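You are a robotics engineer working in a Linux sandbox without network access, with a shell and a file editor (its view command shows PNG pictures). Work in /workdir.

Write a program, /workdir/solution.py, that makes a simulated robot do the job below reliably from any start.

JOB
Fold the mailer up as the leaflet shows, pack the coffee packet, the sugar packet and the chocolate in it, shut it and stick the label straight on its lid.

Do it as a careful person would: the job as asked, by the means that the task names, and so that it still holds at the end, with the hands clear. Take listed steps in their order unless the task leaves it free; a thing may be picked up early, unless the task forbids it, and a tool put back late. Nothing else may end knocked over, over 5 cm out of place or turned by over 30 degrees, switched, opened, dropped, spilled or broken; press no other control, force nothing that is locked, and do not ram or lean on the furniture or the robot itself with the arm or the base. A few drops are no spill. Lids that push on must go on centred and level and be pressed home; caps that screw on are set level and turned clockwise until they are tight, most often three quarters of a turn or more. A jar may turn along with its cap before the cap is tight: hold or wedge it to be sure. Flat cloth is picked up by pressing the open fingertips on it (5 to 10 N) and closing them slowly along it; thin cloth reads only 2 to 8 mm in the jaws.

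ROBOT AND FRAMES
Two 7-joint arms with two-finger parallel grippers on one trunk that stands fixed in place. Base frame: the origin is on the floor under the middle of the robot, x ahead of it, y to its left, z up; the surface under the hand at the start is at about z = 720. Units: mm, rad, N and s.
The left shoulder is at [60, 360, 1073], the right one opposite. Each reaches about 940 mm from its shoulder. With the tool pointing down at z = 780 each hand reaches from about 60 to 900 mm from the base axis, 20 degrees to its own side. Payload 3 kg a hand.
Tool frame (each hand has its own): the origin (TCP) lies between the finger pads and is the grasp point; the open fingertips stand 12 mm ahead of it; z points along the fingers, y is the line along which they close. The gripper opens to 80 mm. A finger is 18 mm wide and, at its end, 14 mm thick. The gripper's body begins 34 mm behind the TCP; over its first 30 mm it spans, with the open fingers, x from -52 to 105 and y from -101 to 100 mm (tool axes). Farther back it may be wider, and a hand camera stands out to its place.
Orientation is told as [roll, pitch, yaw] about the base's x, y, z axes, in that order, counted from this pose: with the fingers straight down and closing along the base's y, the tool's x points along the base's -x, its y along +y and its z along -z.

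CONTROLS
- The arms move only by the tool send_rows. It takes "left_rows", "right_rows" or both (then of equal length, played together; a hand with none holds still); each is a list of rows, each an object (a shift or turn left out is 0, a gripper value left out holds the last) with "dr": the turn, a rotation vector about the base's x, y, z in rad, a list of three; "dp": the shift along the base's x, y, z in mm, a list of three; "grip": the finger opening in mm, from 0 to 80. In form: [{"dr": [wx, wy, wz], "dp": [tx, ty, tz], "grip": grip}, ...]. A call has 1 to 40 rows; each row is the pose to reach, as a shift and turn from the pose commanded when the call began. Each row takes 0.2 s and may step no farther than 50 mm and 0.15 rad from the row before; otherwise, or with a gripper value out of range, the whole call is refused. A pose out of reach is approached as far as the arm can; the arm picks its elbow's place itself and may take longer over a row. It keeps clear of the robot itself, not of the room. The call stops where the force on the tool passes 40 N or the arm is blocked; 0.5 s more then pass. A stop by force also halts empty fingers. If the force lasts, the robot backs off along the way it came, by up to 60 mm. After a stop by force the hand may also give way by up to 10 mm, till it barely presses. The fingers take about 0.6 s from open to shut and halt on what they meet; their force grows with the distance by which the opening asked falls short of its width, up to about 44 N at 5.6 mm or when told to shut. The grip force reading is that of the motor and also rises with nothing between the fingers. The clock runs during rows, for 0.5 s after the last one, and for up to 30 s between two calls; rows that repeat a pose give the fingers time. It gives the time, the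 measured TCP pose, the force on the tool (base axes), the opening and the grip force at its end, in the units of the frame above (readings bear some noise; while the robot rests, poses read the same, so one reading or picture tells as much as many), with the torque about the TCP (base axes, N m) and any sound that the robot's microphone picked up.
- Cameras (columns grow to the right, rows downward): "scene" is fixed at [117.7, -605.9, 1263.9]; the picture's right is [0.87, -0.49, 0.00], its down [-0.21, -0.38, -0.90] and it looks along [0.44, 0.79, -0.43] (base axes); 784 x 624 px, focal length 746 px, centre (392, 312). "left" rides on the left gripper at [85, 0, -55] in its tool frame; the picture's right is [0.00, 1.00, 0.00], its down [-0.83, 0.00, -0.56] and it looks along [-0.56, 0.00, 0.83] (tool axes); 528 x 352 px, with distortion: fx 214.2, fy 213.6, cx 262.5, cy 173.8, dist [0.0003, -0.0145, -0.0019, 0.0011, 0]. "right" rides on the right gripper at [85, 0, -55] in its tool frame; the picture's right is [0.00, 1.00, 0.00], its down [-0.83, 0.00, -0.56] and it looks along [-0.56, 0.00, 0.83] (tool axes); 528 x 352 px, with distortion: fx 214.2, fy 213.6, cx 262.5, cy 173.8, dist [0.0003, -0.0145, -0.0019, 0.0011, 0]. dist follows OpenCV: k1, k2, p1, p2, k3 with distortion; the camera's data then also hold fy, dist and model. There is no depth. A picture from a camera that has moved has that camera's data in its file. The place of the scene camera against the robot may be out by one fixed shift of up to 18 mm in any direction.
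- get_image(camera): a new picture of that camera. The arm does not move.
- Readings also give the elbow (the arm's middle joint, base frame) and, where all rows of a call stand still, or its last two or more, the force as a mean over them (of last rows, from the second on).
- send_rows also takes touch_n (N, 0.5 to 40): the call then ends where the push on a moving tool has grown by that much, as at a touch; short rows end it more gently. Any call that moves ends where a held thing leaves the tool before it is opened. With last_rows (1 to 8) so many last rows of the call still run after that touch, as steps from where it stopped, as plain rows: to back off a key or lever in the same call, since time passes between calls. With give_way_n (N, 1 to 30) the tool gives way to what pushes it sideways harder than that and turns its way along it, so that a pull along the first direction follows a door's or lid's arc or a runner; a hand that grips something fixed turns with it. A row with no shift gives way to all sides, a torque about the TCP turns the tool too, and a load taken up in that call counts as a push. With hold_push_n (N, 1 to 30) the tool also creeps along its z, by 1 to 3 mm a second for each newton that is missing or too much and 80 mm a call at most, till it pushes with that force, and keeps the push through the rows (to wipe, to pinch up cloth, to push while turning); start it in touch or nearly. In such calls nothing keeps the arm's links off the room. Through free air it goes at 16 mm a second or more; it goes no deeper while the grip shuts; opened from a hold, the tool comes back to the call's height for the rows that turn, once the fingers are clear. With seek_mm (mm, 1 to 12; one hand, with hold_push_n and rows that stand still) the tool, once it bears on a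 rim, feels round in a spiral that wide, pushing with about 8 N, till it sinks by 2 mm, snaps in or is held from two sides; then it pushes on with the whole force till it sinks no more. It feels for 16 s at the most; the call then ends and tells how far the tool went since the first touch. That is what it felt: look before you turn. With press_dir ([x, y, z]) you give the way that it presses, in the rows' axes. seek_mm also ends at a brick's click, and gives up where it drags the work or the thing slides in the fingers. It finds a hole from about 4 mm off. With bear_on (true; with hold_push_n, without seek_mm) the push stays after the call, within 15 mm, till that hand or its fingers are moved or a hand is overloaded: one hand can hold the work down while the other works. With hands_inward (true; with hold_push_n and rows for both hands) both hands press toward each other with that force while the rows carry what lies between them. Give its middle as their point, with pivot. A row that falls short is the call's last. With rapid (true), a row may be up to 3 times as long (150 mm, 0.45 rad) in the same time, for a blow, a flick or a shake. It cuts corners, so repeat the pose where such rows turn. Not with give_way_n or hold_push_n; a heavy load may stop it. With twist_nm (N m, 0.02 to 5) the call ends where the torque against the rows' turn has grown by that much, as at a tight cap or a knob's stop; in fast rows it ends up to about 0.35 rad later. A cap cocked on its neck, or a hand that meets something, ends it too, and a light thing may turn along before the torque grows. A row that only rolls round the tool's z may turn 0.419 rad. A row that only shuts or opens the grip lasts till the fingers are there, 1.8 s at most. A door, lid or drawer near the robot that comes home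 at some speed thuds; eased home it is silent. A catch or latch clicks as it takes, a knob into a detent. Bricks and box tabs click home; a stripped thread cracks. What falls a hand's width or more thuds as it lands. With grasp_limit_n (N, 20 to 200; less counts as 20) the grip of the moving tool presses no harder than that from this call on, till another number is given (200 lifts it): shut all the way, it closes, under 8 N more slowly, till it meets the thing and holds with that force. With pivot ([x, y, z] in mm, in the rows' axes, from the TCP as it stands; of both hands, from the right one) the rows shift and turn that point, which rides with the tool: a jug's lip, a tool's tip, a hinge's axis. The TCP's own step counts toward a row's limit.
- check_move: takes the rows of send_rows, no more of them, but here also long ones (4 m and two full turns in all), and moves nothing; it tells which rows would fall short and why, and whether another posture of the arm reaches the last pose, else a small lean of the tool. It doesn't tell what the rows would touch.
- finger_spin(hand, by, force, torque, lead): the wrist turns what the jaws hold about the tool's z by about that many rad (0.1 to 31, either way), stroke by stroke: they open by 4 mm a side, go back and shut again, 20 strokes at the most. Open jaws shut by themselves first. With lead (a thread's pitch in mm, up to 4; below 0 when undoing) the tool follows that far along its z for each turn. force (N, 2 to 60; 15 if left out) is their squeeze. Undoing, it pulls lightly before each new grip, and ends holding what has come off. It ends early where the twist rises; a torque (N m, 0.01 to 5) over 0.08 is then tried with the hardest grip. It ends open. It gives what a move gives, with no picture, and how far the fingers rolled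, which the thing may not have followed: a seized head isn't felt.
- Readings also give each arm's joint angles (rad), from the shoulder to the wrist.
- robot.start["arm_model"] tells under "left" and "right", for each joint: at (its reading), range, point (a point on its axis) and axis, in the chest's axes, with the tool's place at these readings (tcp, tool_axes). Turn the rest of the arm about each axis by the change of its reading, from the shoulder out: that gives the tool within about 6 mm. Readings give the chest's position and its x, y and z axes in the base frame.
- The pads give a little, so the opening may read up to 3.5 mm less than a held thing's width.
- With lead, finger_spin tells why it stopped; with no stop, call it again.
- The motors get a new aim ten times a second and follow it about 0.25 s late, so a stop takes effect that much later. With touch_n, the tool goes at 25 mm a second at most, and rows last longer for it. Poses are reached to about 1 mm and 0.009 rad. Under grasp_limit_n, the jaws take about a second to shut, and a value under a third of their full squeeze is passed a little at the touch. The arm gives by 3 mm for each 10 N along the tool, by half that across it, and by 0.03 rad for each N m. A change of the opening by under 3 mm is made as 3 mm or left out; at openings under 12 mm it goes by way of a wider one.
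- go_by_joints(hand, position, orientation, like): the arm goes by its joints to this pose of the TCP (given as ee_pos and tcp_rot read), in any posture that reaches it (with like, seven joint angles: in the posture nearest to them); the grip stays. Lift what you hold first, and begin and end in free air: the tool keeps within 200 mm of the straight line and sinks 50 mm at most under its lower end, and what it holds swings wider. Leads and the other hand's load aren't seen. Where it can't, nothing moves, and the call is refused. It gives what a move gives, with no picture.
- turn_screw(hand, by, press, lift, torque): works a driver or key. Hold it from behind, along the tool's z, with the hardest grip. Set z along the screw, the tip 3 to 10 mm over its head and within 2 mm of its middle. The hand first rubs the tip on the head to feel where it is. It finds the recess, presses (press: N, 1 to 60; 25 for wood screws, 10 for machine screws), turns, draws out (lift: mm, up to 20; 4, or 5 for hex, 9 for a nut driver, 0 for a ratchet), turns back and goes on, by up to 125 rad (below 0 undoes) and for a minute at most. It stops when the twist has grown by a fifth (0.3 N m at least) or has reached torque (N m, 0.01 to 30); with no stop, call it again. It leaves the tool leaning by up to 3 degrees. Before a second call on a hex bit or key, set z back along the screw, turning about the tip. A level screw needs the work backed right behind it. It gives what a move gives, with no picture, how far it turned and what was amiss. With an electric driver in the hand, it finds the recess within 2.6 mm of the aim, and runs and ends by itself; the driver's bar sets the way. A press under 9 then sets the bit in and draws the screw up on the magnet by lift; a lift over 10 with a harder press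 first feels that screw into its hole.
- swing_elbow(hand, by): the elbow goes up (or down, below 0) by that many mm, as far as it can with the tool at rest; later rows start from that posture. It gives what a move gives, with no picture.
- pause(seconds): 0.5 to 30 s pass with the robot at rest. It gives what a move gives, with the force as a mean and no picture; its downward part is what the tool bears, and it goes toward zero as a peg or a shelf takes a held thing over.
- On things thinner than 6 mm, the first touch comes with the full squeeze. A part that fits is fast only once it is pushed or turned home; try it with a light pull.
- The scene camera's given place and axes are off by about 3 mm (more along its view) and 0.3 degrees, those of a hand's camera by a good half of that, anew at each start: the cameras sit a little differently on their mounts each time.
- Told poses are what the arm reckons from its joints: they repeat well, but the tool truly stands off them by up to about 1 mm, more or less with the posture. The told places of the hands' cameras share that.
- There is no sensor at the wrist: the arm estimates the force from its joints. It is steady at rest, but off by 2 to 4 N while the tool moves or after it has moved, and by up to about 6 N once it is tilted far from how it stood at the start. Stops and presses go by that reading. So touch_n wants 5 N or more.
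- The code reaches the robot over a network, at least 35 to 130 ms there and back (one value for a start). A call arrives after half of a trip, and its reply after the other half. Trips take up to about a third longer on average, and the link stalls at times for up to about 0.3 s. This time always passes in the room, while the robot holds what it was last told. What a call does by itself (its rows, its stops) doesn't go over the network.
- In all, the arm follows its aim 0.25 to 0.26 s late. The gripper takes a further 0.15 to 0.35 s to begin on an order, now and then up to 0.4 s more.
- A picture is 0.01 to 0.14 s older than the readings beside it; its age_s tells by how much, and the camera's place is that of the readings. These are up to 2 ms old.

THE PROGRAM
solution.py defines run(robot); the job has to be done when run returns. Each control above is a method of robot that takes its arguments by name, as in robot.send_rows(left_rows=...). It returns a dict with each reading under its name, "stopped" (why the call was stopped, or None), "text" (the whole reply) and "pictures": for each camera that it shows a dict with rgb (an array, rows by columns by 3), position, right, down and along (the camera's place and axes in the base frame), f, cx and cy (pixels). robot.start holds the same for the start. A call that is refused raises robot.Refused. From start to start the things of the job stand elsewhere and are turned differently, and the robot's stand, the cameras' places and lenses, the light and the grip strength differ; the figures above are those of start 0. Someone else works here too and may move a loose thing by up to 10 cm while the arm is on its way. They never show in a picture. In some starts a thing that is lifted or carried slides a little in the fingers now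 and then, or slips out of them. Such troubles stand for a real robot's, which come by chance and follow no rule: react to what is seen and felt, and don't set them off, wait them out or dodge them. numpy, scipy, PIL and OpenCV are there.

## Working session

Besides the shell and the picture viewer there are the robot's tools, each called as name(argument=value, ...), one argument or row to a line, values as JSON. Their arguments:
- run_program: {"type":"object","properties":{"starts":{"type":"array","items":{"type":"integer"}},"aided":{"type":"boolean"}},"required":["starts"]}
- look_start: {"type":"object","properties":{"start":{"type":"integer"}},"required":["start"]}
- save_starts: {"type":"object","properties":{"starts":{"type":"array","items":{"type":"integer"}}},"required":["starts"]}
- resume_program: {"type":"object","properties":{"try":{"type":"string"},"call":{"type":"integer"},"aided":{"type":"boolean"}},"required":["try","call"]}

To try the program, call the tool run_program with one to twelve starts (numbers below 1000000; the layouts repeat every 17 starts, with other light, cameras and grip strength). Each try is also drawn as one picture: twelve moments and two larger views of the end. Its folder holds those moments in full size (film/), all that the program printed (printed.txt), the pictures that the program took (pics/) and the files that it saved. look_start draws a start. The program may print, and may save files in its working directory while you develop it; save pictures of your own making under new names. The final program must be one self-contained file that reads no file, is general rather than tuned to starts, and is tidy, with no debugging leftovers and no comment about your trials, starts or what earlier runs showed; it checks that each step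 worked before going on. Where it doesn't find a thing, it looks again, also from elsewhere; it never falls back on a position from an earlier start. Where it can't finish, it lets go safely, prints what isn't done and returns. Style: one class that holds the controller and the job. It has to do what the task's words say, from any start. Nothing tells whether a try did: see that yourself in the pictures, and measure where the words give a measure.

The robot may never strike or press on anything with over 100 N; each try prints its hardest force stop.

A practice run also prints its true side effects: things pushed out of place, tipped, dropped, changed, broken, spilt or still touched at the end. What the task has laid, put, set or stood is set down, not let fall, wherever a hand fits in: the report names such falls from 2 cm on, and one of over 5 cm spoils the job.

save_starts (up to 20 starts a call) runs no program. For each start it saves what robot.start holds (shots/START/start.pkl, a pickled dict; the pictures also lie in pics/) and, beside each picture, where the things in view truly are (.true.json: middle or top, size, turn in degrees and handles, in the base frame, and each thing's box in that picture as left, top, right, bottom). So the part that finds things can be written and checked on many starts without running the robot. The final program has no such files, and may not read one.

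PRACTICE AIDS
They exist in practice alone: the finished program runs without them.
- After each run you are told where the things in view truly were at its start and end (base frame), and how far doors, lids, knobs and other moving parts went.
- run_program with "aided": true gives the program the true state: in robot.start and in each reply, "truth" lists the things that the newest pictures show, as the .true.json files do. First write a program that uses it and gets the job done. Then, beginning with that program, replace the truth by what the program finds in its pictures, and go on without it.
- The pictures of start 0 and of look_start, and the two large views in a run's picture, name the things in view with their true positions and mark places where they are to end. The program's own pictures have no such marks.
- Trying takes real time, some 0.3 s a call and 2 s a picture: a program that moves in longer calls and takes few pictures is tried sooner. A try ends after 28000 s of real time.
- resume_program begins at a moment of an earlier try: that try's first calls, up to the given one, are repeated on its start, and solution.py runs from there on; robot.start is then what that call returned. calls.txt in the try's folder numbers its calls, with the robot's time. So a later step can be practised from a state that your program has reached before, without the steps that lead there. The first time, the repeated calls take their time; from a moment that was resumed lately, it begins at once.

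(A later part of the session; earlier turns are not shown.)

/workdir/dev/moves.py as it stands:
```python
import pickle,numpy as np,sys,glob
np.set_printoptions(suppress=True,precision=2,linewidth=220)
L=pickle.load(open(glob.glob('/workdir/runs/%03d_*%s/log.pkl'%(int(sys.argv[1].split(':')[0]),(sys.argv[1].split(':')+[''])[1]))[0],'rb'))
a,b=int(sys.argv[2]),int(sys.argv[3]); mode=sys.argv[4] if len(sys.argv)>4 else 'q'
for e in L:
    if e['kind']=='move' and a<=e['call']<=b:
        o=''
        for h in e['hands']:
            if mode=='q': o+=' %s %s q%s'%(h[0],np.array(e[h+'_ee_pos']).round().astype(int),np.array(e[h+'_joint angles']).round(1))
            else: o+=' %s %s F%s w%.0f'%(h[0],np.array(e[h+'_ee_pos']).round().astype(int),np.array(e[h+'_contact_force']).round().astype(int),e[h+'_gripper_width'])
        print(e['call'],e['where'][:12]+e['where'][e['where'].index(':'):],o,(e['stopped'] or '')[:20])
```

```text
truly, at the start (base frame, mm): mailer middle [502.0, 31.0, 721.0], turned -99.0 degrees; coffee packet middle [567.0, 424.0, 738.0], turned -101.0 degrees; mailer inside top [506.0, 30.0, 723.0], turned -99.0 degrees; sugar packet middle [652.0, 403.0, 737.0], turned -106.0 degrees; chocolate middle [738.0, 382.0, 736.0], turned -102.0 degrees; label middle [658.0, -249.0, 795.0], turned -103.0 degrees; mailer left inner wall middle [537.0, 252.0, 721.0], turned to 0.0 degrees (shut 90.0, open 0.0); mailer left wall top middle [530.0, 213.0, 721.0], turned to 0.0 degrees (shut 90.0, open 0.0); order board middle [659.0, 401.0, 735.0], turned -104.0 degrees; mailer left outer wall middle [524.0, 174.0, 721.0], turned to 0.0 degrees (shut 90.0, open 0.0); mailer left front ear middle [420.0, 182.0, 721.0], turned to -0.0 degrees (shut 90.0,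 open 0.0); mailer back wall middle [606.0, 14.0, 721.0], turned to -0.0 degrees (shut 90.0, open 0.0); mailer right back ear middle [583.0, -120.0, 721.0], turned to 0.0 degrees (shut 90.0, open 0.0); mailer right outer wall middle [479.0, -112.0, 721.0], turned to 0.0 degrees (shut 90.0, open 0.0); mailer lid middle [709.0, -2.0, 721.0], turned to 0.0 degrees (shut 90.0, open 0.0); mailer right lid wing middle [690.0, -125.0, 721.0], turned to 0.0 degrees (shut 90.0, open 0.0)
truly, at the end (base frame, mm): mailer middle [461.0, -1.0, 721.0], turned -89.0 degrees; label middle [463.0, -18.0, 794.0], turned -89.0 degrees; mailer right wall top middle [462.0, -106.0, 795.0], turned to 81.0 degrees (shut 90.0, open 0.0); mailer left wall top middle [459.0, 105.0, 795.0], turned to 80.3 degrees (shut 90.0, open 0.0); mailer right lid wing middle [463.0, -98.0, 764.0], turned to 89.2 degrees (shut 90.0, open 0.0); mailer left lid wing middle [460.0, 97.0, 765.0], turned to 89.2 degrees (shut 90.0, open 0.0); mailer right outer wall middle [462.0, -109.0, 758.0], turned to 89.7 degrees (shut 90.0, open 0.0); mailer left outer wall middle [459.0, 108.0, 758.0], turned to 89.7 degrees (shut 90.0, open 0.0); mailer right inner wall middle [462.0, -102.0, 760.0], turned to 98.3 degrees (shut 90.0, open 0.0); mailer left inner wall middle [459.0, 101.0, 760.0], turned to 99.1 degrees (shut 90.0, open 0.0); mailer lid middle [462.0, -1.0, 792.0], turned to 91.5 degrees (shut 90.0, open 0.0); mailer front wall middle [391.0, -1.0, 758.0], turned to 89.3 degrees (shut 90.0, open 0.0); mailer back wall middle [529.0, 0.0, 758.0], turned to 90.5 degrees (shut 90.0, open 0.0); label feeder middle [683.0, -255.0, 757.0], turned -103.0 degrees; order board middle [659.0, 401.0, 735.0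], turned -104.0 degrees; corn mill crank middle [560.0, -629.0, 905.0], turned to -0.0 degrees (shut 0.0, open 360.0)
truly, parts that move: mailer left inner wall turns from 90 (shut) to 0 (open) degrees: 0 at the start, 0 to 114.3 on the way, 99.1 at the end; mailer left wall top turns from 90 (shut) to 0 (open) degrees: 0 at the start, 0 to 99.4 on the way, 80.3 at the end; mailer left outer wall turns from 90 (shut) to 0 (open) degrees: 0 at the start, 0 to 90.3 on the way, 89.7 at the end; mailer left front ear turns from 90 (shut) to 0 (open) degrees: -0 at the start, -0 to 144.3 on the way, 89.6 at the end; mailer back wall turns from 90 (shut) to 0 (open) degrees: -0 at the start, -1.3 to 151.8 on the way, 90.5 at the end; mailer right back ear turns from 90 (shut) to 0 (open) degrees: 0 at the start, -43.5 to 153.3 on the way, 89.6 at the end; mailer right outer wall turns from 90 (shut) to 0 (open) degrees: 0 at the start, 0 to 90.3 on the way, 89.7 at the end; mailer lid turns from 90 (shut) to 0 (open) degrees: 0 at the start, -5.3 to 91.5 on the way, 91.5 at the end
   RESUME c364 stopped in row 31 (left hand): the held thing left the tool; the comma
   RESUME c366 stopped in row 3 (left hand): the held thing left the tool; the comman
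   SHORT right  row 3 (row 3: the arm would meet the other arm; short by 11.0 mm and 0.07 rad) lay_label:1497
  TROUBLE c556 a pose is out of reach [('lay_label', 1497)]
DONE

start 48: the program ran to its end; ended at 1297 s after 671 calls; force stops 1, the hardest at 40 N; side effects: none; picture: runs/110_start48/film.png
truly, at the start (base frame, mm): mailer middle [456.0, -27.0, 721.0], turned -87.0 degrees; coffee packet middle [636.0, 478.0, 738.0], turned -164.0 degrees; mailer inside top [460.0, -27.0, 723.0], turned -87.0 degrees; sugar packet middle [656.0, 392.0, 737.0], turned -169.0 degrees; chocolate middle [676.0, 307.0, 736.0], turned -165.0 degrees; label middle [625.0, -365.0, 795.0], turned -98.0 degrees; order board middle [657.0, 385.0, 735.0], turned -167.0 degrees; mailer right lid wing middle [672.0, -142.0, 721.0], turned to 0.0 degrees (shut 90.0, open 0.0); mailer right back ear middle [566.0, -159.0, 721.0], turned to 0.0 degrees (shut 90.0, open 0.0); mailer lid middle [665.0, -18.0, 721.0], turned to 0.0 degrees (shut 90.0, open 0.0); mailer back wall middle [562.0, -22.0, 721.0], turned to -0.0 degrees (shut 90.0, open 0.0); mailer left inner wall middle [446.0, 197.0, 721.0], turned to 0.0 degrees (shut 90.0, open 0.0); mailer tuck flap middle [765.0, -13.0, 721.0], turned to -0.0 degrees (shut 90.0, open 0.0); mailer left wall top middle [448.0, 158.0, 721.0], turned to 0.0 degrees (shut 90.0, open 0.0); mailer left back ear middle [554.0, 114.0, 721.0], turned to 0.0 degrees (shut 90.0, open 0.0); mailer right outer wall middle [463.0, -172.0, 721.0], turned to 0.0 degrees (shut 90.0, open 0.0)
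truly, at the end (base frame, mm): label middle [456.0, -38.0, 794.0], turned -90.0 degrees; mailer right wall top middle [453.0, -125.0, 795.0], turned to 80.9 degrees (shut 90.0, open 0.0); mailer left wall top middle [455.0, 85.0, 794.0], turned to 93.0 degrees (shut 90.0, open 0.0); mailer right lid wing middle [454.0, -117.0, 764.0], turned to 89.2 degrees (shut 90.0, open 0.0); mailer left lid wing middle [456.0, 78.0, 765.0], turned to 89.2 degrees (shut 90.0, open 0.0); mailer right outer wall middle [453.0, -128.0, 758.0], turned to 89.7 degrees (shut 90.0, open 0.0); mailer left outer wall middle [455.0, 89.0, 758.0], turned to 89.6 degrees (shut 90.0, open 0.0); mailer right inner wall middle [453.0, -121.0, 760.0], turned to 98.4 degrees (shut 90.0, open 0.0); mailer left inner wall middle [455.0, 82.0, 758.0], turned to 86.4 degrees (shut 90.0, open 0.0); mailer lid middle [455.0, -20.0, 792.0], turned to 91.5 degrees (shut 90.0, open 0.0); mailer front wall middle [384.0, -19.0, 758.0], turned to 89.3 degrees (shut 90.0, open 0.0); mailer back wall middle [523.0, -20.0, 758.0], turned to 90.5 degrees (shut 90.0, open 0.0); label feeder middle [650.0, -369.0, 757.0], turned -98.0 degrees; order board middle [657.0, 385.0, 735.0], turned -167.0 degrees
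truly, parts that move: mailer right lid wing turns from 90 (shut) to 0 (open) degrees: 0 at the start, -93.8 to 146.6 on the way, 89.2 at the end; mailer right back ear turns from 90 (shut) to 0 (open) degrees: 0 at the start, -47.2 to 152.6 on the way, 89.6 at the end; mailer lid turns from 90 (shut) to 0 (open) degrees: 0 at the start, -4.9 to 91.5 on the way, 91.5 at the end; mailer back wall turns from 90 (shut) to 0 (open) degrees: -0 at the start, -1.3 to 152.7 on the way, 90.5 at the end; mailer left inner wall turns from 90 (shut) to 0 (open) degrees: 0 at the start, 0 to 109 on the way, 86.4 at the end; mailer tuck flap turns from 90 (shut) to 0 (open) degrees: -0 at the start, -3.3 to 111.7 on the way, 88.1 at the end; mailer left wall top turns from 90 (shut) to 0 (open) degrees: 0 at the start, 0 to 99.4 on the way, 93 at the end; mailer left back ear turns from 90 (shut) to 0 (open) degrees: 0 at the start, -46.9 to 152.9 on the way, 89.6 at the end
  TROUBLE c63 stopped in row 14 (right hand): the force on the tool passed its limit at 40 N (the readings are from after th [('start_back_crease', 1120), ('get_under_wing', 1113)]
  CHECK c83 lid_is_raised ()
   SHORT right  row 3 (row 3: the arm would meet the other arm; short by 11.0 mm and 0.052 rad) lay_label:1497
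  TROUBLE c631 a pose is out of reach [('lay_label', 1497)]
DONE
```

```bash
cd /workdir/runs; for d in 110_start*; do echo "$d clicks: $(grep -c 'heard.*click' $d/dev.txt) $(grep 'heard.*click' $d/dev.txt | awk '{print $NF}' | tr '\n' ' ') | $(grep ' label \[' $d/dev.txt | grep -v find | tail -1)"; done; cd /workdir/dev; for s in 35 45 41 48 50 37; do echo "== $s"; python moves.py 110:t$s 55 64 f | grep -A1 "get_under_wi:111[23]" | cut -c1-110; done
```

```text
110_start35 clicks: 2 pinch_side_wall:1285 roll_side_wall:1304  |  label [17.7  4.   0.2]
110_start37 clicks: 2 pinch_side_wall:1285 roll_side_wall:1304  |  label [18.  10.7  0.3]
110_start38 clicks: 1 roll_side_wall:1304  | 
110_start39 clicks: 2 pinch_side_wall:1291 roll_side_wall:1304  |  label [16.5  3.3  0.5]
110_start41 clicks: 2 roll_side_wall:1304 roll_side_wall:1304  |  label [17.8  3.4  0.1]
110_start43 clicks: 2 roll_side_wall:1304 pinch_side_wall:1285  |  label [17.8  3.4 -0.4]
110_start44 clicks: 2 roll_side_wall:1304 roll_side_wall:1304  |  label [17.9  2.8 -0. ]
110_start45 clicks: 2 pinch_side_wall:1291 roll_side_wall:1304  |  label [17.1  4.6 -0.4]
110_start46 clicks: 2 roll_side_wall:1304 pinch_side_wall:1286  |  label [20.2  5.2 -2.1]
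110_start47 clicks: 2 roll_side_wall:1304 roll_side_wall:1304  |  label [17.2  5.5  0.1]
110_start48 clicks: 2 roll_side_wall:1304 roll_side_wall:1304  |  label [18.4  3.3  0.4]
110_start50 clicks: 2 roll_side_wall:1304 roll_side_wall:1304  |  label [17.6  2.  -0.4]
== 35
61 get_under_wi:1113  r [416 -51 739] F[-1 -1  5] w80 stopped in row 13 (r
62 back_off:852:852  l [645  84 789] F[ 2  4 -2] w25 
== 45
63 get_under_wi:1113  r [415 -66 738] F[-1 -3  6] w80 stopped in row 13 (r
64 back_off:852:852  l [645  66 789] F[ 5  0 -2] w25 
== 41
61 get_under_wi:1113  r [414 -49 739] F[-1  0  6] w80 stopped in row 13 (r
62 back_off:852:852  l [644  82 790] F[ 2  1 -2] w25 
== 48
63 get_under_wi:1113  r [364 -59 739] F[0 0 3] w80 stopped in row 14 (r
64 back_off:852:852  l [593  74 789] F[4 1 2] w25 
== 50
59 get_under_wi:1113  r [315  42 737] F[ 4 -3 14] w80 
62 start_back_c:1130  l [367 168 885] F[ 4  1 -2] w0 
== 37
```

```bash
cd /workdir/dev; python moves.py 110:t38 325 390 q | cut -c1-200; sed -n '/^#4/,$p' ../runs/110_start38/dev.txt | cut -c1-160
```

```text
325 roll_side_wa:1307  r [ 381 -165  832] q[ 1.7  0.1 -1.1  2.8  0.4  0.3  0.2] 
326 roll_side_wa:1307  r [ 421 -276 1010] q[ 1.3 -1.1 -1.2  2.7 -0.8  1.1 -0.8] 
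330 hold:1062:1062  r [ 339 -247  885] q[ 1.1 -0.6 -1.   3.  -0.7  0.5 -0.9] 
331 hold:1062:1062  r [ 336 -148  836] q[ 2.1 -0.2 -1.6  2.9 -0.2  0.1 -0.9] 
332 hold:1062:1062  r [ 336 -137  776] q[ 1.7  0.4 -0.8  2.7  1.6  0.4 -2.2] 
333 hold:1063:1063  r [ 336 -137  776] q[ 1.7  0.4 -0.8  2.7  1.6  0.4 -2.2] 
334 hold:1065:1065  l [332  12 775] q[ 0.2  0.5  0.5  2.6 -0.9  0.1 -0. ] 
335 hold:1065:1065  l [332  14 836] q[-0.2  0.3  0.9  2.6 -0.6  0.2 -0.3] 
336 hold:1065:1065  l [ 421  154 1011] q[-1.6  0.8  2.   2.7 -0.6  0.8 -0.7] 
337 hold:1068:1068  r [ 336 -137  780] q[ 1.7  0.4 -0.8  2.7  1.5  0.4 -2.2] 
338 hold:1070:1070  r [ 336 -137  780] q[ 1.7  0.4 -0.8  2.7  1.5  0.4 -2.2] 
339 hold:1071:1071  r [ 336 -137  776] q[ 1.7  0.4 -0.8  2.7  1.6  0.4 -2.2] stopped in row 5 (ri
340 hold:1072:1072  r [ 336 -137  776] q[ 1.7  0.4 -0.8  2.7  1.6  0.4 -2.2] 
341 hold:1073:1073  l [ 420  155 1010] q[-1.6  0.8  2.   2.7 -0.6  0.8 -0.7] 
349 raise_flap:1:1243  r [ 384 -135  838] q[ 1.5  0.4 -1.   2.4  0.8  1.1 -1.7] 
350 raise_flap:1:1245  l [361 256 874] q[ 1.1 -0.4 -1.   3.   0.6  0.3 -0.4] 
351 raise_flap:1:1245  l [362 237 814] q[ 1.9 -0.5 -1.7  2.9  1.   0.1 -0.8] 
352 raise_flap:1:1245  l [362 230 757] q[ 2.1 -0.8 -2.   2.8  1.  -0.2 -1. ] 
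353 raise_flap:1:1246  l [364 207 754] q[ 2.2 -0.9 -2.   2.8  1.  -0.3 -0.9] 
354 raise_flap:1:1247  r [ 338 -136  776] q[ 1.6  0.4 -0.7  2.7  1.5  0.4 -2.2] 
355 raise_flap:1:1248  r [ 339 -136  776] q[ 1.6  0.4 -0.7  2.7  1.5  0.4 -2.2] 
356 raise_flap:1:1249  l [368  51 842] q[ 2.4 -0.9 -1.7  2.7  1.1 -0.4 -0.7] 
357 raise_flap:1:1250  l [368  51 842] q[ 2.4 -0.9 -1.7  2.7  1.1 -0.4 -0.7] r [ 339 -136  776] q[ 1.6  0.4 -0.7  2.7  1.5  0.4 -2.2] 
358 raise_flap:1:1251  l [ 420  157 1010] q[ 1.  -0.5 -0.6  2.7  0.   0.7 -1.2] 
361 straddle_sid:1273  l [362 243 947] q[ 0.7 -0.6 -0.7  3.   0.6  0.6 -0.3] 
362 straddle_sid:1273  l [364 232 816] q[ 1.5  0.3 -1.3  2.8  1.6  0.9 -1.2] 
363 straddle_sid:1273  l [365 173 796] q[ 1.5  0.4 -1.1  2.8  1.8  0.9 -1.1] 
364 straddle_sid:1274  l [370  72 844] q[ 1.7  0.2 -1.   2.7  1.9  0.7 -0.9] 
365 straddle_sid:1279  l [377  29 804] q[-0.2  0.8  1.1  2.3  1.8 -0.4 -1.2] 
366 back_off:852:852  l [377  30 804] q[-0.2  0.8  1.1  2.3  1.8 -0.4 -1.2] 
367 back_off:854:854  l [376  49 851] q[-0.4  0.7  1.3  2.3  2.1 -0.5 -1.5] 
368 back_off:858:858  l [376  49 909] q[-0.1  0.4  0.9  2.1  2.8 -0.6 -2.1] 
369 back_off:860:860  l [380  60 920] q[-0.2  0.4  1.   2.1  2.8 -0.6 -2.3] 
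373 back_off:852:852  l [380  60 920] q[-0.2  0.4  1.   2.1  2.8 -0.6 -2.3] 
374 back_off:854:854  l [378  62 927] q[-0.2  0.4  1.   2.2  2.9 -0.6 -2.3] 
375 back_off:858:858  l [378  62 930] q[-0.3  0.4  1.1  2.2  2.9 -0.6 -2.3] 
382 back_off:860:860  l [ 419  156 1010] q[-1.5  1.   1.9  2.6 -0.8  1.  -0.5] 
383 back_off:852:852  r [ 338 -136  775] q[ 1.6  0.4 -0.7  2.7  1.5  0.4 -2.2] 
384 back_off:854:854  r [ 339 -145  821] q[ 1.7  0.1 -0.9  2.8  1.1  0.3 -1.8] 
385 back_off:858:858  r [ 339 -145 1020] q[ 1.1 -0.6 -0.5  2.7 -0.3  1.  -0.7] 
386 back_off:860:860  r [ 421 -275 1010] q[ 1.  -0.7 -0.9  2.7 -0.3  0.9 -1.1] 
#4 c277
 prepare c293 [402 -61 -89] e[-1.3  0.2  0.1] q0.68 back=74
 flap_is_up c306 [403 -61 -88] e[-1.2  0.7  0.2] q0.71 ROW=49(47) back=73
 back_wall_is_s c311 [403 -61 -88] e[-1.   1.3  0.1] q0.78 back=89
   HANDGAP 12 straddle_side_wall:1279
   RESUME c317 stopped in row 3 (right hand): the held thing left the tool; the comma
   heard: click, click roll_side_wall:1304
 side_wall_is_l c329 [403 -60 -88] e[-1.4  0.9  0. ] q0.69 ROW=89 RIW=105
 prepare c348 [404 -58 -88] e[0.9 3.2 0.2] q0.77 back=90 LW=-60(-53)
 flap_is_up c360 [406 -60 -88] e[0.7 0.7 0.2] q0.77 LOW=49 back=90
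   HANDGAP 10 straddle_side_wall:1279
   SHORT left   row 20 (row 20: the arm would meet the other arm; short by 3.0 mm and 0.105 rad) straddle_side_wall:1279
  TROUBLE c365 a pose is out of reach [('roll_side_wall', 1297), ('straddle_side_wall', 1279)]
   SHORT left   row 5 (row 5: joint 5, 6 at its end (1 is at the shoulder); short by 12.0 mm and 0.035 rad) back_off:858
   SHORT left   row 2 (row 2: joint 5, 6 at its end (1 is at the shoulder); short by 12.0 mm and 0.14 rad) back_off:860
FAIL #4 a pose is out of reach [('fold_side_walls', 1319), ('attempt', 1662), ('attempt', 872), ('back_off', 860)]
   SHORT left   row 1 (row 1: joint 5, 6 at its end (1 is at the shoulder); short by 6.0 mm and 0.017 rad) back_off:854
   SHORT left   row 1 (row 1: joint 5, 6 at its end (1 is at the shoulder); short by 10.0 mm and 0.035 rad) back_off:858
```

```bash
cd /workdir/runs; ls -ld --time-style=full-iso 110_start38/log.pkl 110_start48/log.pkl 110_start47/log.pkl 110_start50/log.pkl | cut -c25-; sed -n '1032p' 110_start39/solution.py; sed -n '/^#1 /,/^#2/p' 110_start43/dev.txt | cut -c1-150; cd /workdir/dev; python moves.py 110:t43 40 64 q | cut -c1-150; echo; python moves.py 110:t47 500 548 q | cut -c1-190
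```

```text
 10243930 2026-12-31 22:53:18.602953397 +0000 110_start38/log.pkl
 19312309 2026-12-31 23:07:44.002994768 +0000 110_start47/log.pkl
 20525082 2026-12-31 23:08:12.542996133 +0000 110_start48/log.pkl
 19575879 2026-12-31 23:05:26.374988189 +0000 110_start50/log.pkl
            self.withdraw('left', clear, shifted(clear, 100, 0, 40))
#1 c15
 drag c43 [383 -90 -90] e[-1.   1.2  0.1] q0.94 
 get_under_wing c63 [358 -97 -94] e[ 1.3  0.5 -0.2] q0.78 
  TROUBLE c63 the wing lies badly on the fingers [('start_back_crease', 1126)]
 lid_is_raised c83 [352 -95 -93] e[-3.6  2.1 -0.1] q0.90 back=1 LW=-0
  CHECK c83 lid_is_raised ()
 drag c107 [355 -94 -94] e[-3.6  2.9 -0.2] q0.87 
 drag c136 [360 -94 -94] e[-3.8  2.9 -0.3] q0.86 
  TROUBLE c148 stopped in row 7 (right hand): the force on the tool passed its limit at 40 N (the readings are from after the [('start_back_crease', 1
 lid_is_raised c170 [364 -96 -94] e[-1.   1.1  0. ] q0.94 back=3 LW=-0
  CHECK c170 lid_is_raised ()
 drag c194 [364 -93 -94] e[-3.6  3.2 -0.4] q0.87 back=1(5)
 drag c222 [371 -91 -93] e[-3.9  3.2 -0.4] q0.84 back=1(4)
 drag c250 [378 -90 -92] e[-3.2  1.7 -0. ] q0.87 back=1(4)
 get_under_wing c270 [372 -97 -94] e[ 1.4  0.1 -0.2] q0.77 
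 lid_is_raised c288 [368 -96 -93] e[-1.7  0.9 -0.1] q0.92 back=48 LW=13
 tow c304 [446 -19 -90] e[-1.7  1.3  0.1] q0.93 
 raise_back_wal c328 [444 -19 -87] e[-0.7  0.5  0. ] q0.90 back=136
 raise_back_wal c336 [430 -23 -84] e[-1.   0.4 -0. ] q0.88 back=130 LBE=-19(-23)
 back_wall_stan c359 [421 -25 -80] e[-1.6  1.4  0. ] q0.84 back=92 RBE=2(-23)
#2 c359
44 get_under_wi:1101  l [591 115 880] q[ 2.4 -0.9 -2.2  2.1  1.   0.9  0.5] 
50 get_under_wi:1103  r [245 -90 746] q[ 0.9  0.3 -0.1  2.9 -0.4 -0.1  1.2] 
51 get_under_wi:1104  r [246 -91 715] q[ 1.   0.5 -0.1  2.8 -0.3 -0.2  1.2] 
52 get_under_wi:1105  l [591 105 799] q[-0.5  0.9  0.6  2.   1.2  0.9  0.3] 
53 get_under_wi:1106  l [591  44 791] q[-0.4  1.   0.7  1.9  1.2  0.9  0.3] 
54 get_under_wi:1107  r [245 -91 748] q[ 1.   0.3 -0.1  2.9 -0.4 -0.1  1.2] 
55 get_under_wi:1108  r [246 -91 790] q[ 0.7  0.2  0.2  2.9 -0.3  0.1  1.2] 
56 get_under_wi:1109  r [363 -89 802] q[ 1.5  0.4 -0.9  2.7 -1.2 -0.1  1.9] 
60 get_under_wi:1111  r [363 -89 764] q[-0.6  0.9  1.1  2.6 -1.9  0.9  2.1] 
61 get_under_wi:1113  r [364 -91 737] q[-0.6  1.1  1.1  2.6 -2.1  1.   2.1] 
64 back_off:852:852  l [593  45 790] q[-0.4  1.   0.7  1.9  1.2  0.9  0.3] 

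500 steady:1081:1081  l [422 118 780] q[ 1.2  0.5 -0.7  2.6 -0.9 -0.1  1.7] 
501 let_go_of_si:1089  r [455 -90 780] q[ 1.   0.5 -0.4  2.6  0.  -0.1  0.6] 
502 let_go_of_si:1091  r [ 471 -192 1011] q[ 1.6 -1.  -1.3  2.5 -0.8  1.  -0.7] 
503 fold_wing:13:1393  r [ 586 -183 1002] q[ 2.2 -1.  -1.6  1.9 -0.7  1.4 -1.3] 
509 fold_wing:13:1393  r [641 -83 963] q[-0.4  0.7  0.9  1.6 -0.3  1.2 -1.5] 
510 fold_wing:13:1393  r [628 -65 894] q[-0.3  0.8  0.9  1.7 -0.3  1.1 -1.4] 
511 fold_wing:13:1394  r [521 -41 888] q[ 0.7  0.3 -0.2  2.4 -0.7  0.2  1. ] 
513 fold_wing:13:1395  l [421 119 779] q[ 1.2  0.5 -0.7  2.6 -0.9 -0.1  1.7] r [521 -41 888] q[ 0.7  0.3 -0.2  2.4 -0.7  0.2  1. ] 
514 fold_wing:13:1396  r [ 470 -193 1010] q[-0.6 -0.4  0.8  2.5  0.8  1.  -1.8] 
520 fold_tuck:14:1406  r [ 526 -188 1034] q[ 1.2 -0.2 -0.9  2.3 -0.1  1.  -1.3] 
522 fold_tuck:14:1406  r [ 558  -21 1033] q[ 2.7 -0.5 -2.   1.9 -0.5  1.1 -0.8] 
523 fold_tuck:14:1406  r [557 -21 974] q[ 2.7 -0.6 -2.   1.9 -0.6  1.  -0.7] 
524 fold_tuck:14:1407  r [558 -20 974] q[ 2.7 -0.6 -2.   1.9 -0.6  1.  -0.7] 
525 fold_tuck:14:1408  r [533 -24 925] q[ 2.9 -0.7 -2.1  2.5 -2.9  1.7  1. ] 
526 fold_tuck:14:1409  l [422 118 780] q[ 1.2  0.5 -0.7  2.6 -0.9 -0.1  1.7] r [533 -24 925] q[ 2.9 -0.7 -2.1  2.5 -2.9  1.7  1. ] 
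527 fold_tuck:14:1410  r [532 -25 926] q[ 2.9 -0.7 -2.1  2.5 -2.9  1.7  1. ] 
528 back_off:852:852  r [534 -26 928] q[ 2.9 -0.7 -2.1  2.5 -2.8  1.7  1. ] 
529 back_off:854:854  r [485 -34 923] q[ 2.9 -0.7 -2.1  2.6 -2.8  1.8  1. ] 
530 back_off:858:858  r [ 484  -33 1020] q[ 2.4 -0.9 -1.5  2.1 -0.9  1.3 -0.4] 
532 back_off:860:860  r [ 468 -191 1011] q[ 1.5 -0.8 -1.2  2.6 -0.6  0.8 -0.8] 
536 fold_tuck:14:1406  r [ 448 -204 1003] q[ 1.  -0.5 -0.7  2.8 -1.9  0.3  0.2] 
537 fold_tuck:14:1406  r [ 483  -34 1003] q[ 1.2 -0.1 -0.6  2.5 -1.6  0.4  0.3] 
538 fold_tuck:14:1406  r [524 -28 962] q[ 1.2  0.1 -0.6  2.3 -1.7  0.2  0.5] 
539 fold_tuck:14:1407  r [524 -28 962] q[ 1.2  0.1 -0.6  2.3 -1.7  0.2  0.5] 
540 fold_tuck:14:1408  r [535 -26 916] q[ 1.4  0.6 -0.5  2.4 -2.3  1.5  1.6] 
541 fold_tuck:14:1409  l [422 118 780] q[ 1.3  0.5 -0.7  2.6 -0.8 -0.1  1.6] r [535 -26 916] q[ 1.4  0.6 -0.5  2.4 -2.3  1.5  1.6] 
542 fold_tuck:14:1410  r [515 -29 945] q[ 1.3  0.2 -0.5  2.4 -2.3  0.7  1.2] 
543 fold_tuck:14:1411  r [515 -29 945] q[ 1.3  0.2 -0.5  2.4 -2.3  0.7  1.2] 
544 fold_tuck:14:1412  r [462 -38 964] q[ 1.3 -0.  -0.5  2.6 -2.2  0.8  1.1] 
545 let_go_of_si:1089  l [422 118 780] q[ 1.3  0.5 -0.7  2.6 -0.8 -0.1  1.6] 
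546 let_go_of_si:1091  l [ 467  237 1010] q[ 1.5 -1.1 -1.3  2.6 -0.8  1.1 -0.7] 
```

```bash
cd /workdir/dev; for s in 35 45 46 37 39 41 44 48 50 43; do echo "== $s"; python moves.py 110:t$s 400 800 q | grep "fold_tuck" | cut -c1-90 | sed -n '1p;2p;5p;7p'; done
```

```text
== 35
618 fold_tuck:14:1406  r [ 486 -217 1034] q[ 1.  -0.3 -0.6  2.4 -0.2  1.  -1.1] 
620 fold_tuck:14:1406  r [ 544  -57 1034] q[ 1.6  0.2 -1.1  2.   0.2  1.  -1.2] 
623 fold_tuck:14:1408  r [521 -55 917] q[ 1.4  0.6 -0.5  2.4 -2.2  1.5  1.5] 
625 fold_tuck:14:1410  r [501 -57 945] q[ 1.3  0.1 -0.5  2.5 -2.1  0.8  1.1] 
== 45
552 fold_tuck:14:1406  r [ 482 -216 1034] q[ 1.  -0.3 -0.6  2.5 -0.2  1.  -1.1] 
554 fold_tuck:14:1406  r [ 540  -56 1034] q[ 1.5  0.2 -1.   2.   0.2  1.  -1.1] 
557 fold_tuck:14:1408  r [520 -54 917] q[ 1.3  0.5 -0.4  2.4 -2.2  1.5  1.5] 
559 fold_tuck:14:1410  r [500 -55 945] q[ 1.2  0.1 -0.5  2.5 -2.1  0.8  1.1] 
== 46
475 fold_tuck:14:1406  r [ 478 -216 1034] q[ 1.  -0.3 -0.6  2.5 -0.2  1.  -1.1] 
477 fold_tuck:14:1406  r [ 537  -57 1034] q[ 1.6  0.2 -1.   2.1  0.2  1.  -1.1] 
480 fold_tuck:14:1408  r [517 -55 917] q[ 1.3  0.5 -0.4  2.4 -2.2  1.5  1.5] 
482 fold_tuck:14:1410  r [497 -56 945] q[ 1.2  0.1 -0.4  2.5 -2.1  0.9  1.1] 
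== 37
499 fold_tuck:14:1406  r [ 483 -217 1034] q[ 1.  -0.3 -0.6  2.4 -0.2  1.  -1.1] 
501 fold_tuck:14:1406  r [ 543  -58 1034] q[ 1.5  0.2 -1.   2.   0.2  1.  -1.2] 
504 fold_tuck:14:1408  r [520 -56 918] q[ 1.3  0.5 -0.4  2.4 -2.2  1.5  1.5] 
506 fold_tuck:14:1410  r [499 -57 945] q[ 1.2  0.1 -0.4  2.5 -2.1  0.9  1.1] 
== 39
523 fold_tuck:14:1406  r [ 484 -212 1034] q[ 1.  -0.3 -0.7  2.4 -0.2  1.  -1.1] 
525 fold_tuck:14:1406  r [ 542  -50 1034] q[ 1.5  0.2 -1.   2.   0.2  1.  -1.2] 
528 fold_tuck:14:1408  r [517 -50 917] q[ 1.3  0.5 -0.4  2.4 -2.2  1.5  1.5] 
530 fold_tuck:14:1410  r [497 -51 945] q[ 1.2  0.1 -0.4  2.5 -2.1  0.9  1.1] 
== 41
564 fold_tuck:14:1406  r [ 484 -217 1035] q[ 1.  -0.3 -0.7  2.4 -0.2  1.  -1.1] 
566 fold_tuck:14:1406  r [ 542  -57 1034] q[ 1.6  0.2 -1.1  2.   0.2  1.  -1.2] 
569 fold_tuck:14:1408  r [521 -54 918] q[ 1.4  0.6 -0.4  2.4 -2.2  1.5  1.5] 
571 fold_tuck:14:1410  r [500 -56 945] q[ 1.2  0.1 -0.5  2.5 -2.2  0.8  1.1] 
== 44
500 fold_tuck:14:1406  r [ 485 -218 1034] q[ 1.  -0.3 -0.7  2.4 -0.2  1.  -1.1] 
502 fold_tuck:14:1406  r [ 543  -58 1034] q[ 1.4  0.2 -0.9  2.   0.2  1.  -1.1] 
505 fold_tuck:14:1408  r [521 -56 917] q[ 1.4  0.5 -0.5  2.4 -2.2  1.5  1.5] 
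507 fold_tuck:14:1410  r [499 -57 945] q[ 1.3  0.1 -0.5  2.5 -2.1  0.8  1.1] 
== 48
575 fold_tuck:14:1406  r [ 459 -236 1034] q[ 0.8 -0.4 -0.5  2.6 -0.3  0.9 -1. ] 
576 fold_tuck:14:1406  r [ 520  -77 1033] q[ 1.  -0.  -0.4  2.2 -0.1  0.9 -1. ] 
579 fold_tuck:14:1408  r [517 -75 917] q[ 1.3  0.5 -0.4  2.5 -2.2  1.6  1.5] 
581 fold_tuck:14:1410  r [496 -76 945] q[ 1.2  0.1 -0.4  2.6 -2.1  0.9  1.1] 
== 50
495 fold_tuck:14:1406  r [ 479 -215 1034] q[ 1.  -0.3 -0.6  2.4 -0.2  1.  -1.1] 
497 fold_tuck:14:1406  r [ 540  -55 1034] q[ 1.5  0.2 -1.   2.   0.2  1.  -1.1] 
500 fold_tuck:14:1408  r [516 -55 918] q[ 1.3  0.5 -0.4  2.4 -2.2  1.6  1.5] 
502 fold_tuck:14:1410  r [495 -56 945] q[ 1.2  0.1 -0.4  2.5 -2.1  0.9  1.1] 
== 43
733 fold_tuck:14:1406  r [ 484 -215 1034] q[ 1.  -0.3 -0.6  2.4 -0.2  1.  -1.1] 
735 fold_tuck:14:1406  r [ 543  -56 1034] q[ 1.5  0.2 -1.   2.   0.2  1.1 -1.2] 
738 fold_tuck:14:1408  r [517 -53 917] q[ 1.4  0.6 -0.5  2.4 -2.1  1.5  1.6] 
740 fold_tuck:14:1410  r [494 -55 945] q[ 1.3  0.1 -0.6  2.5 -2.1  0.8  1.1] 
```

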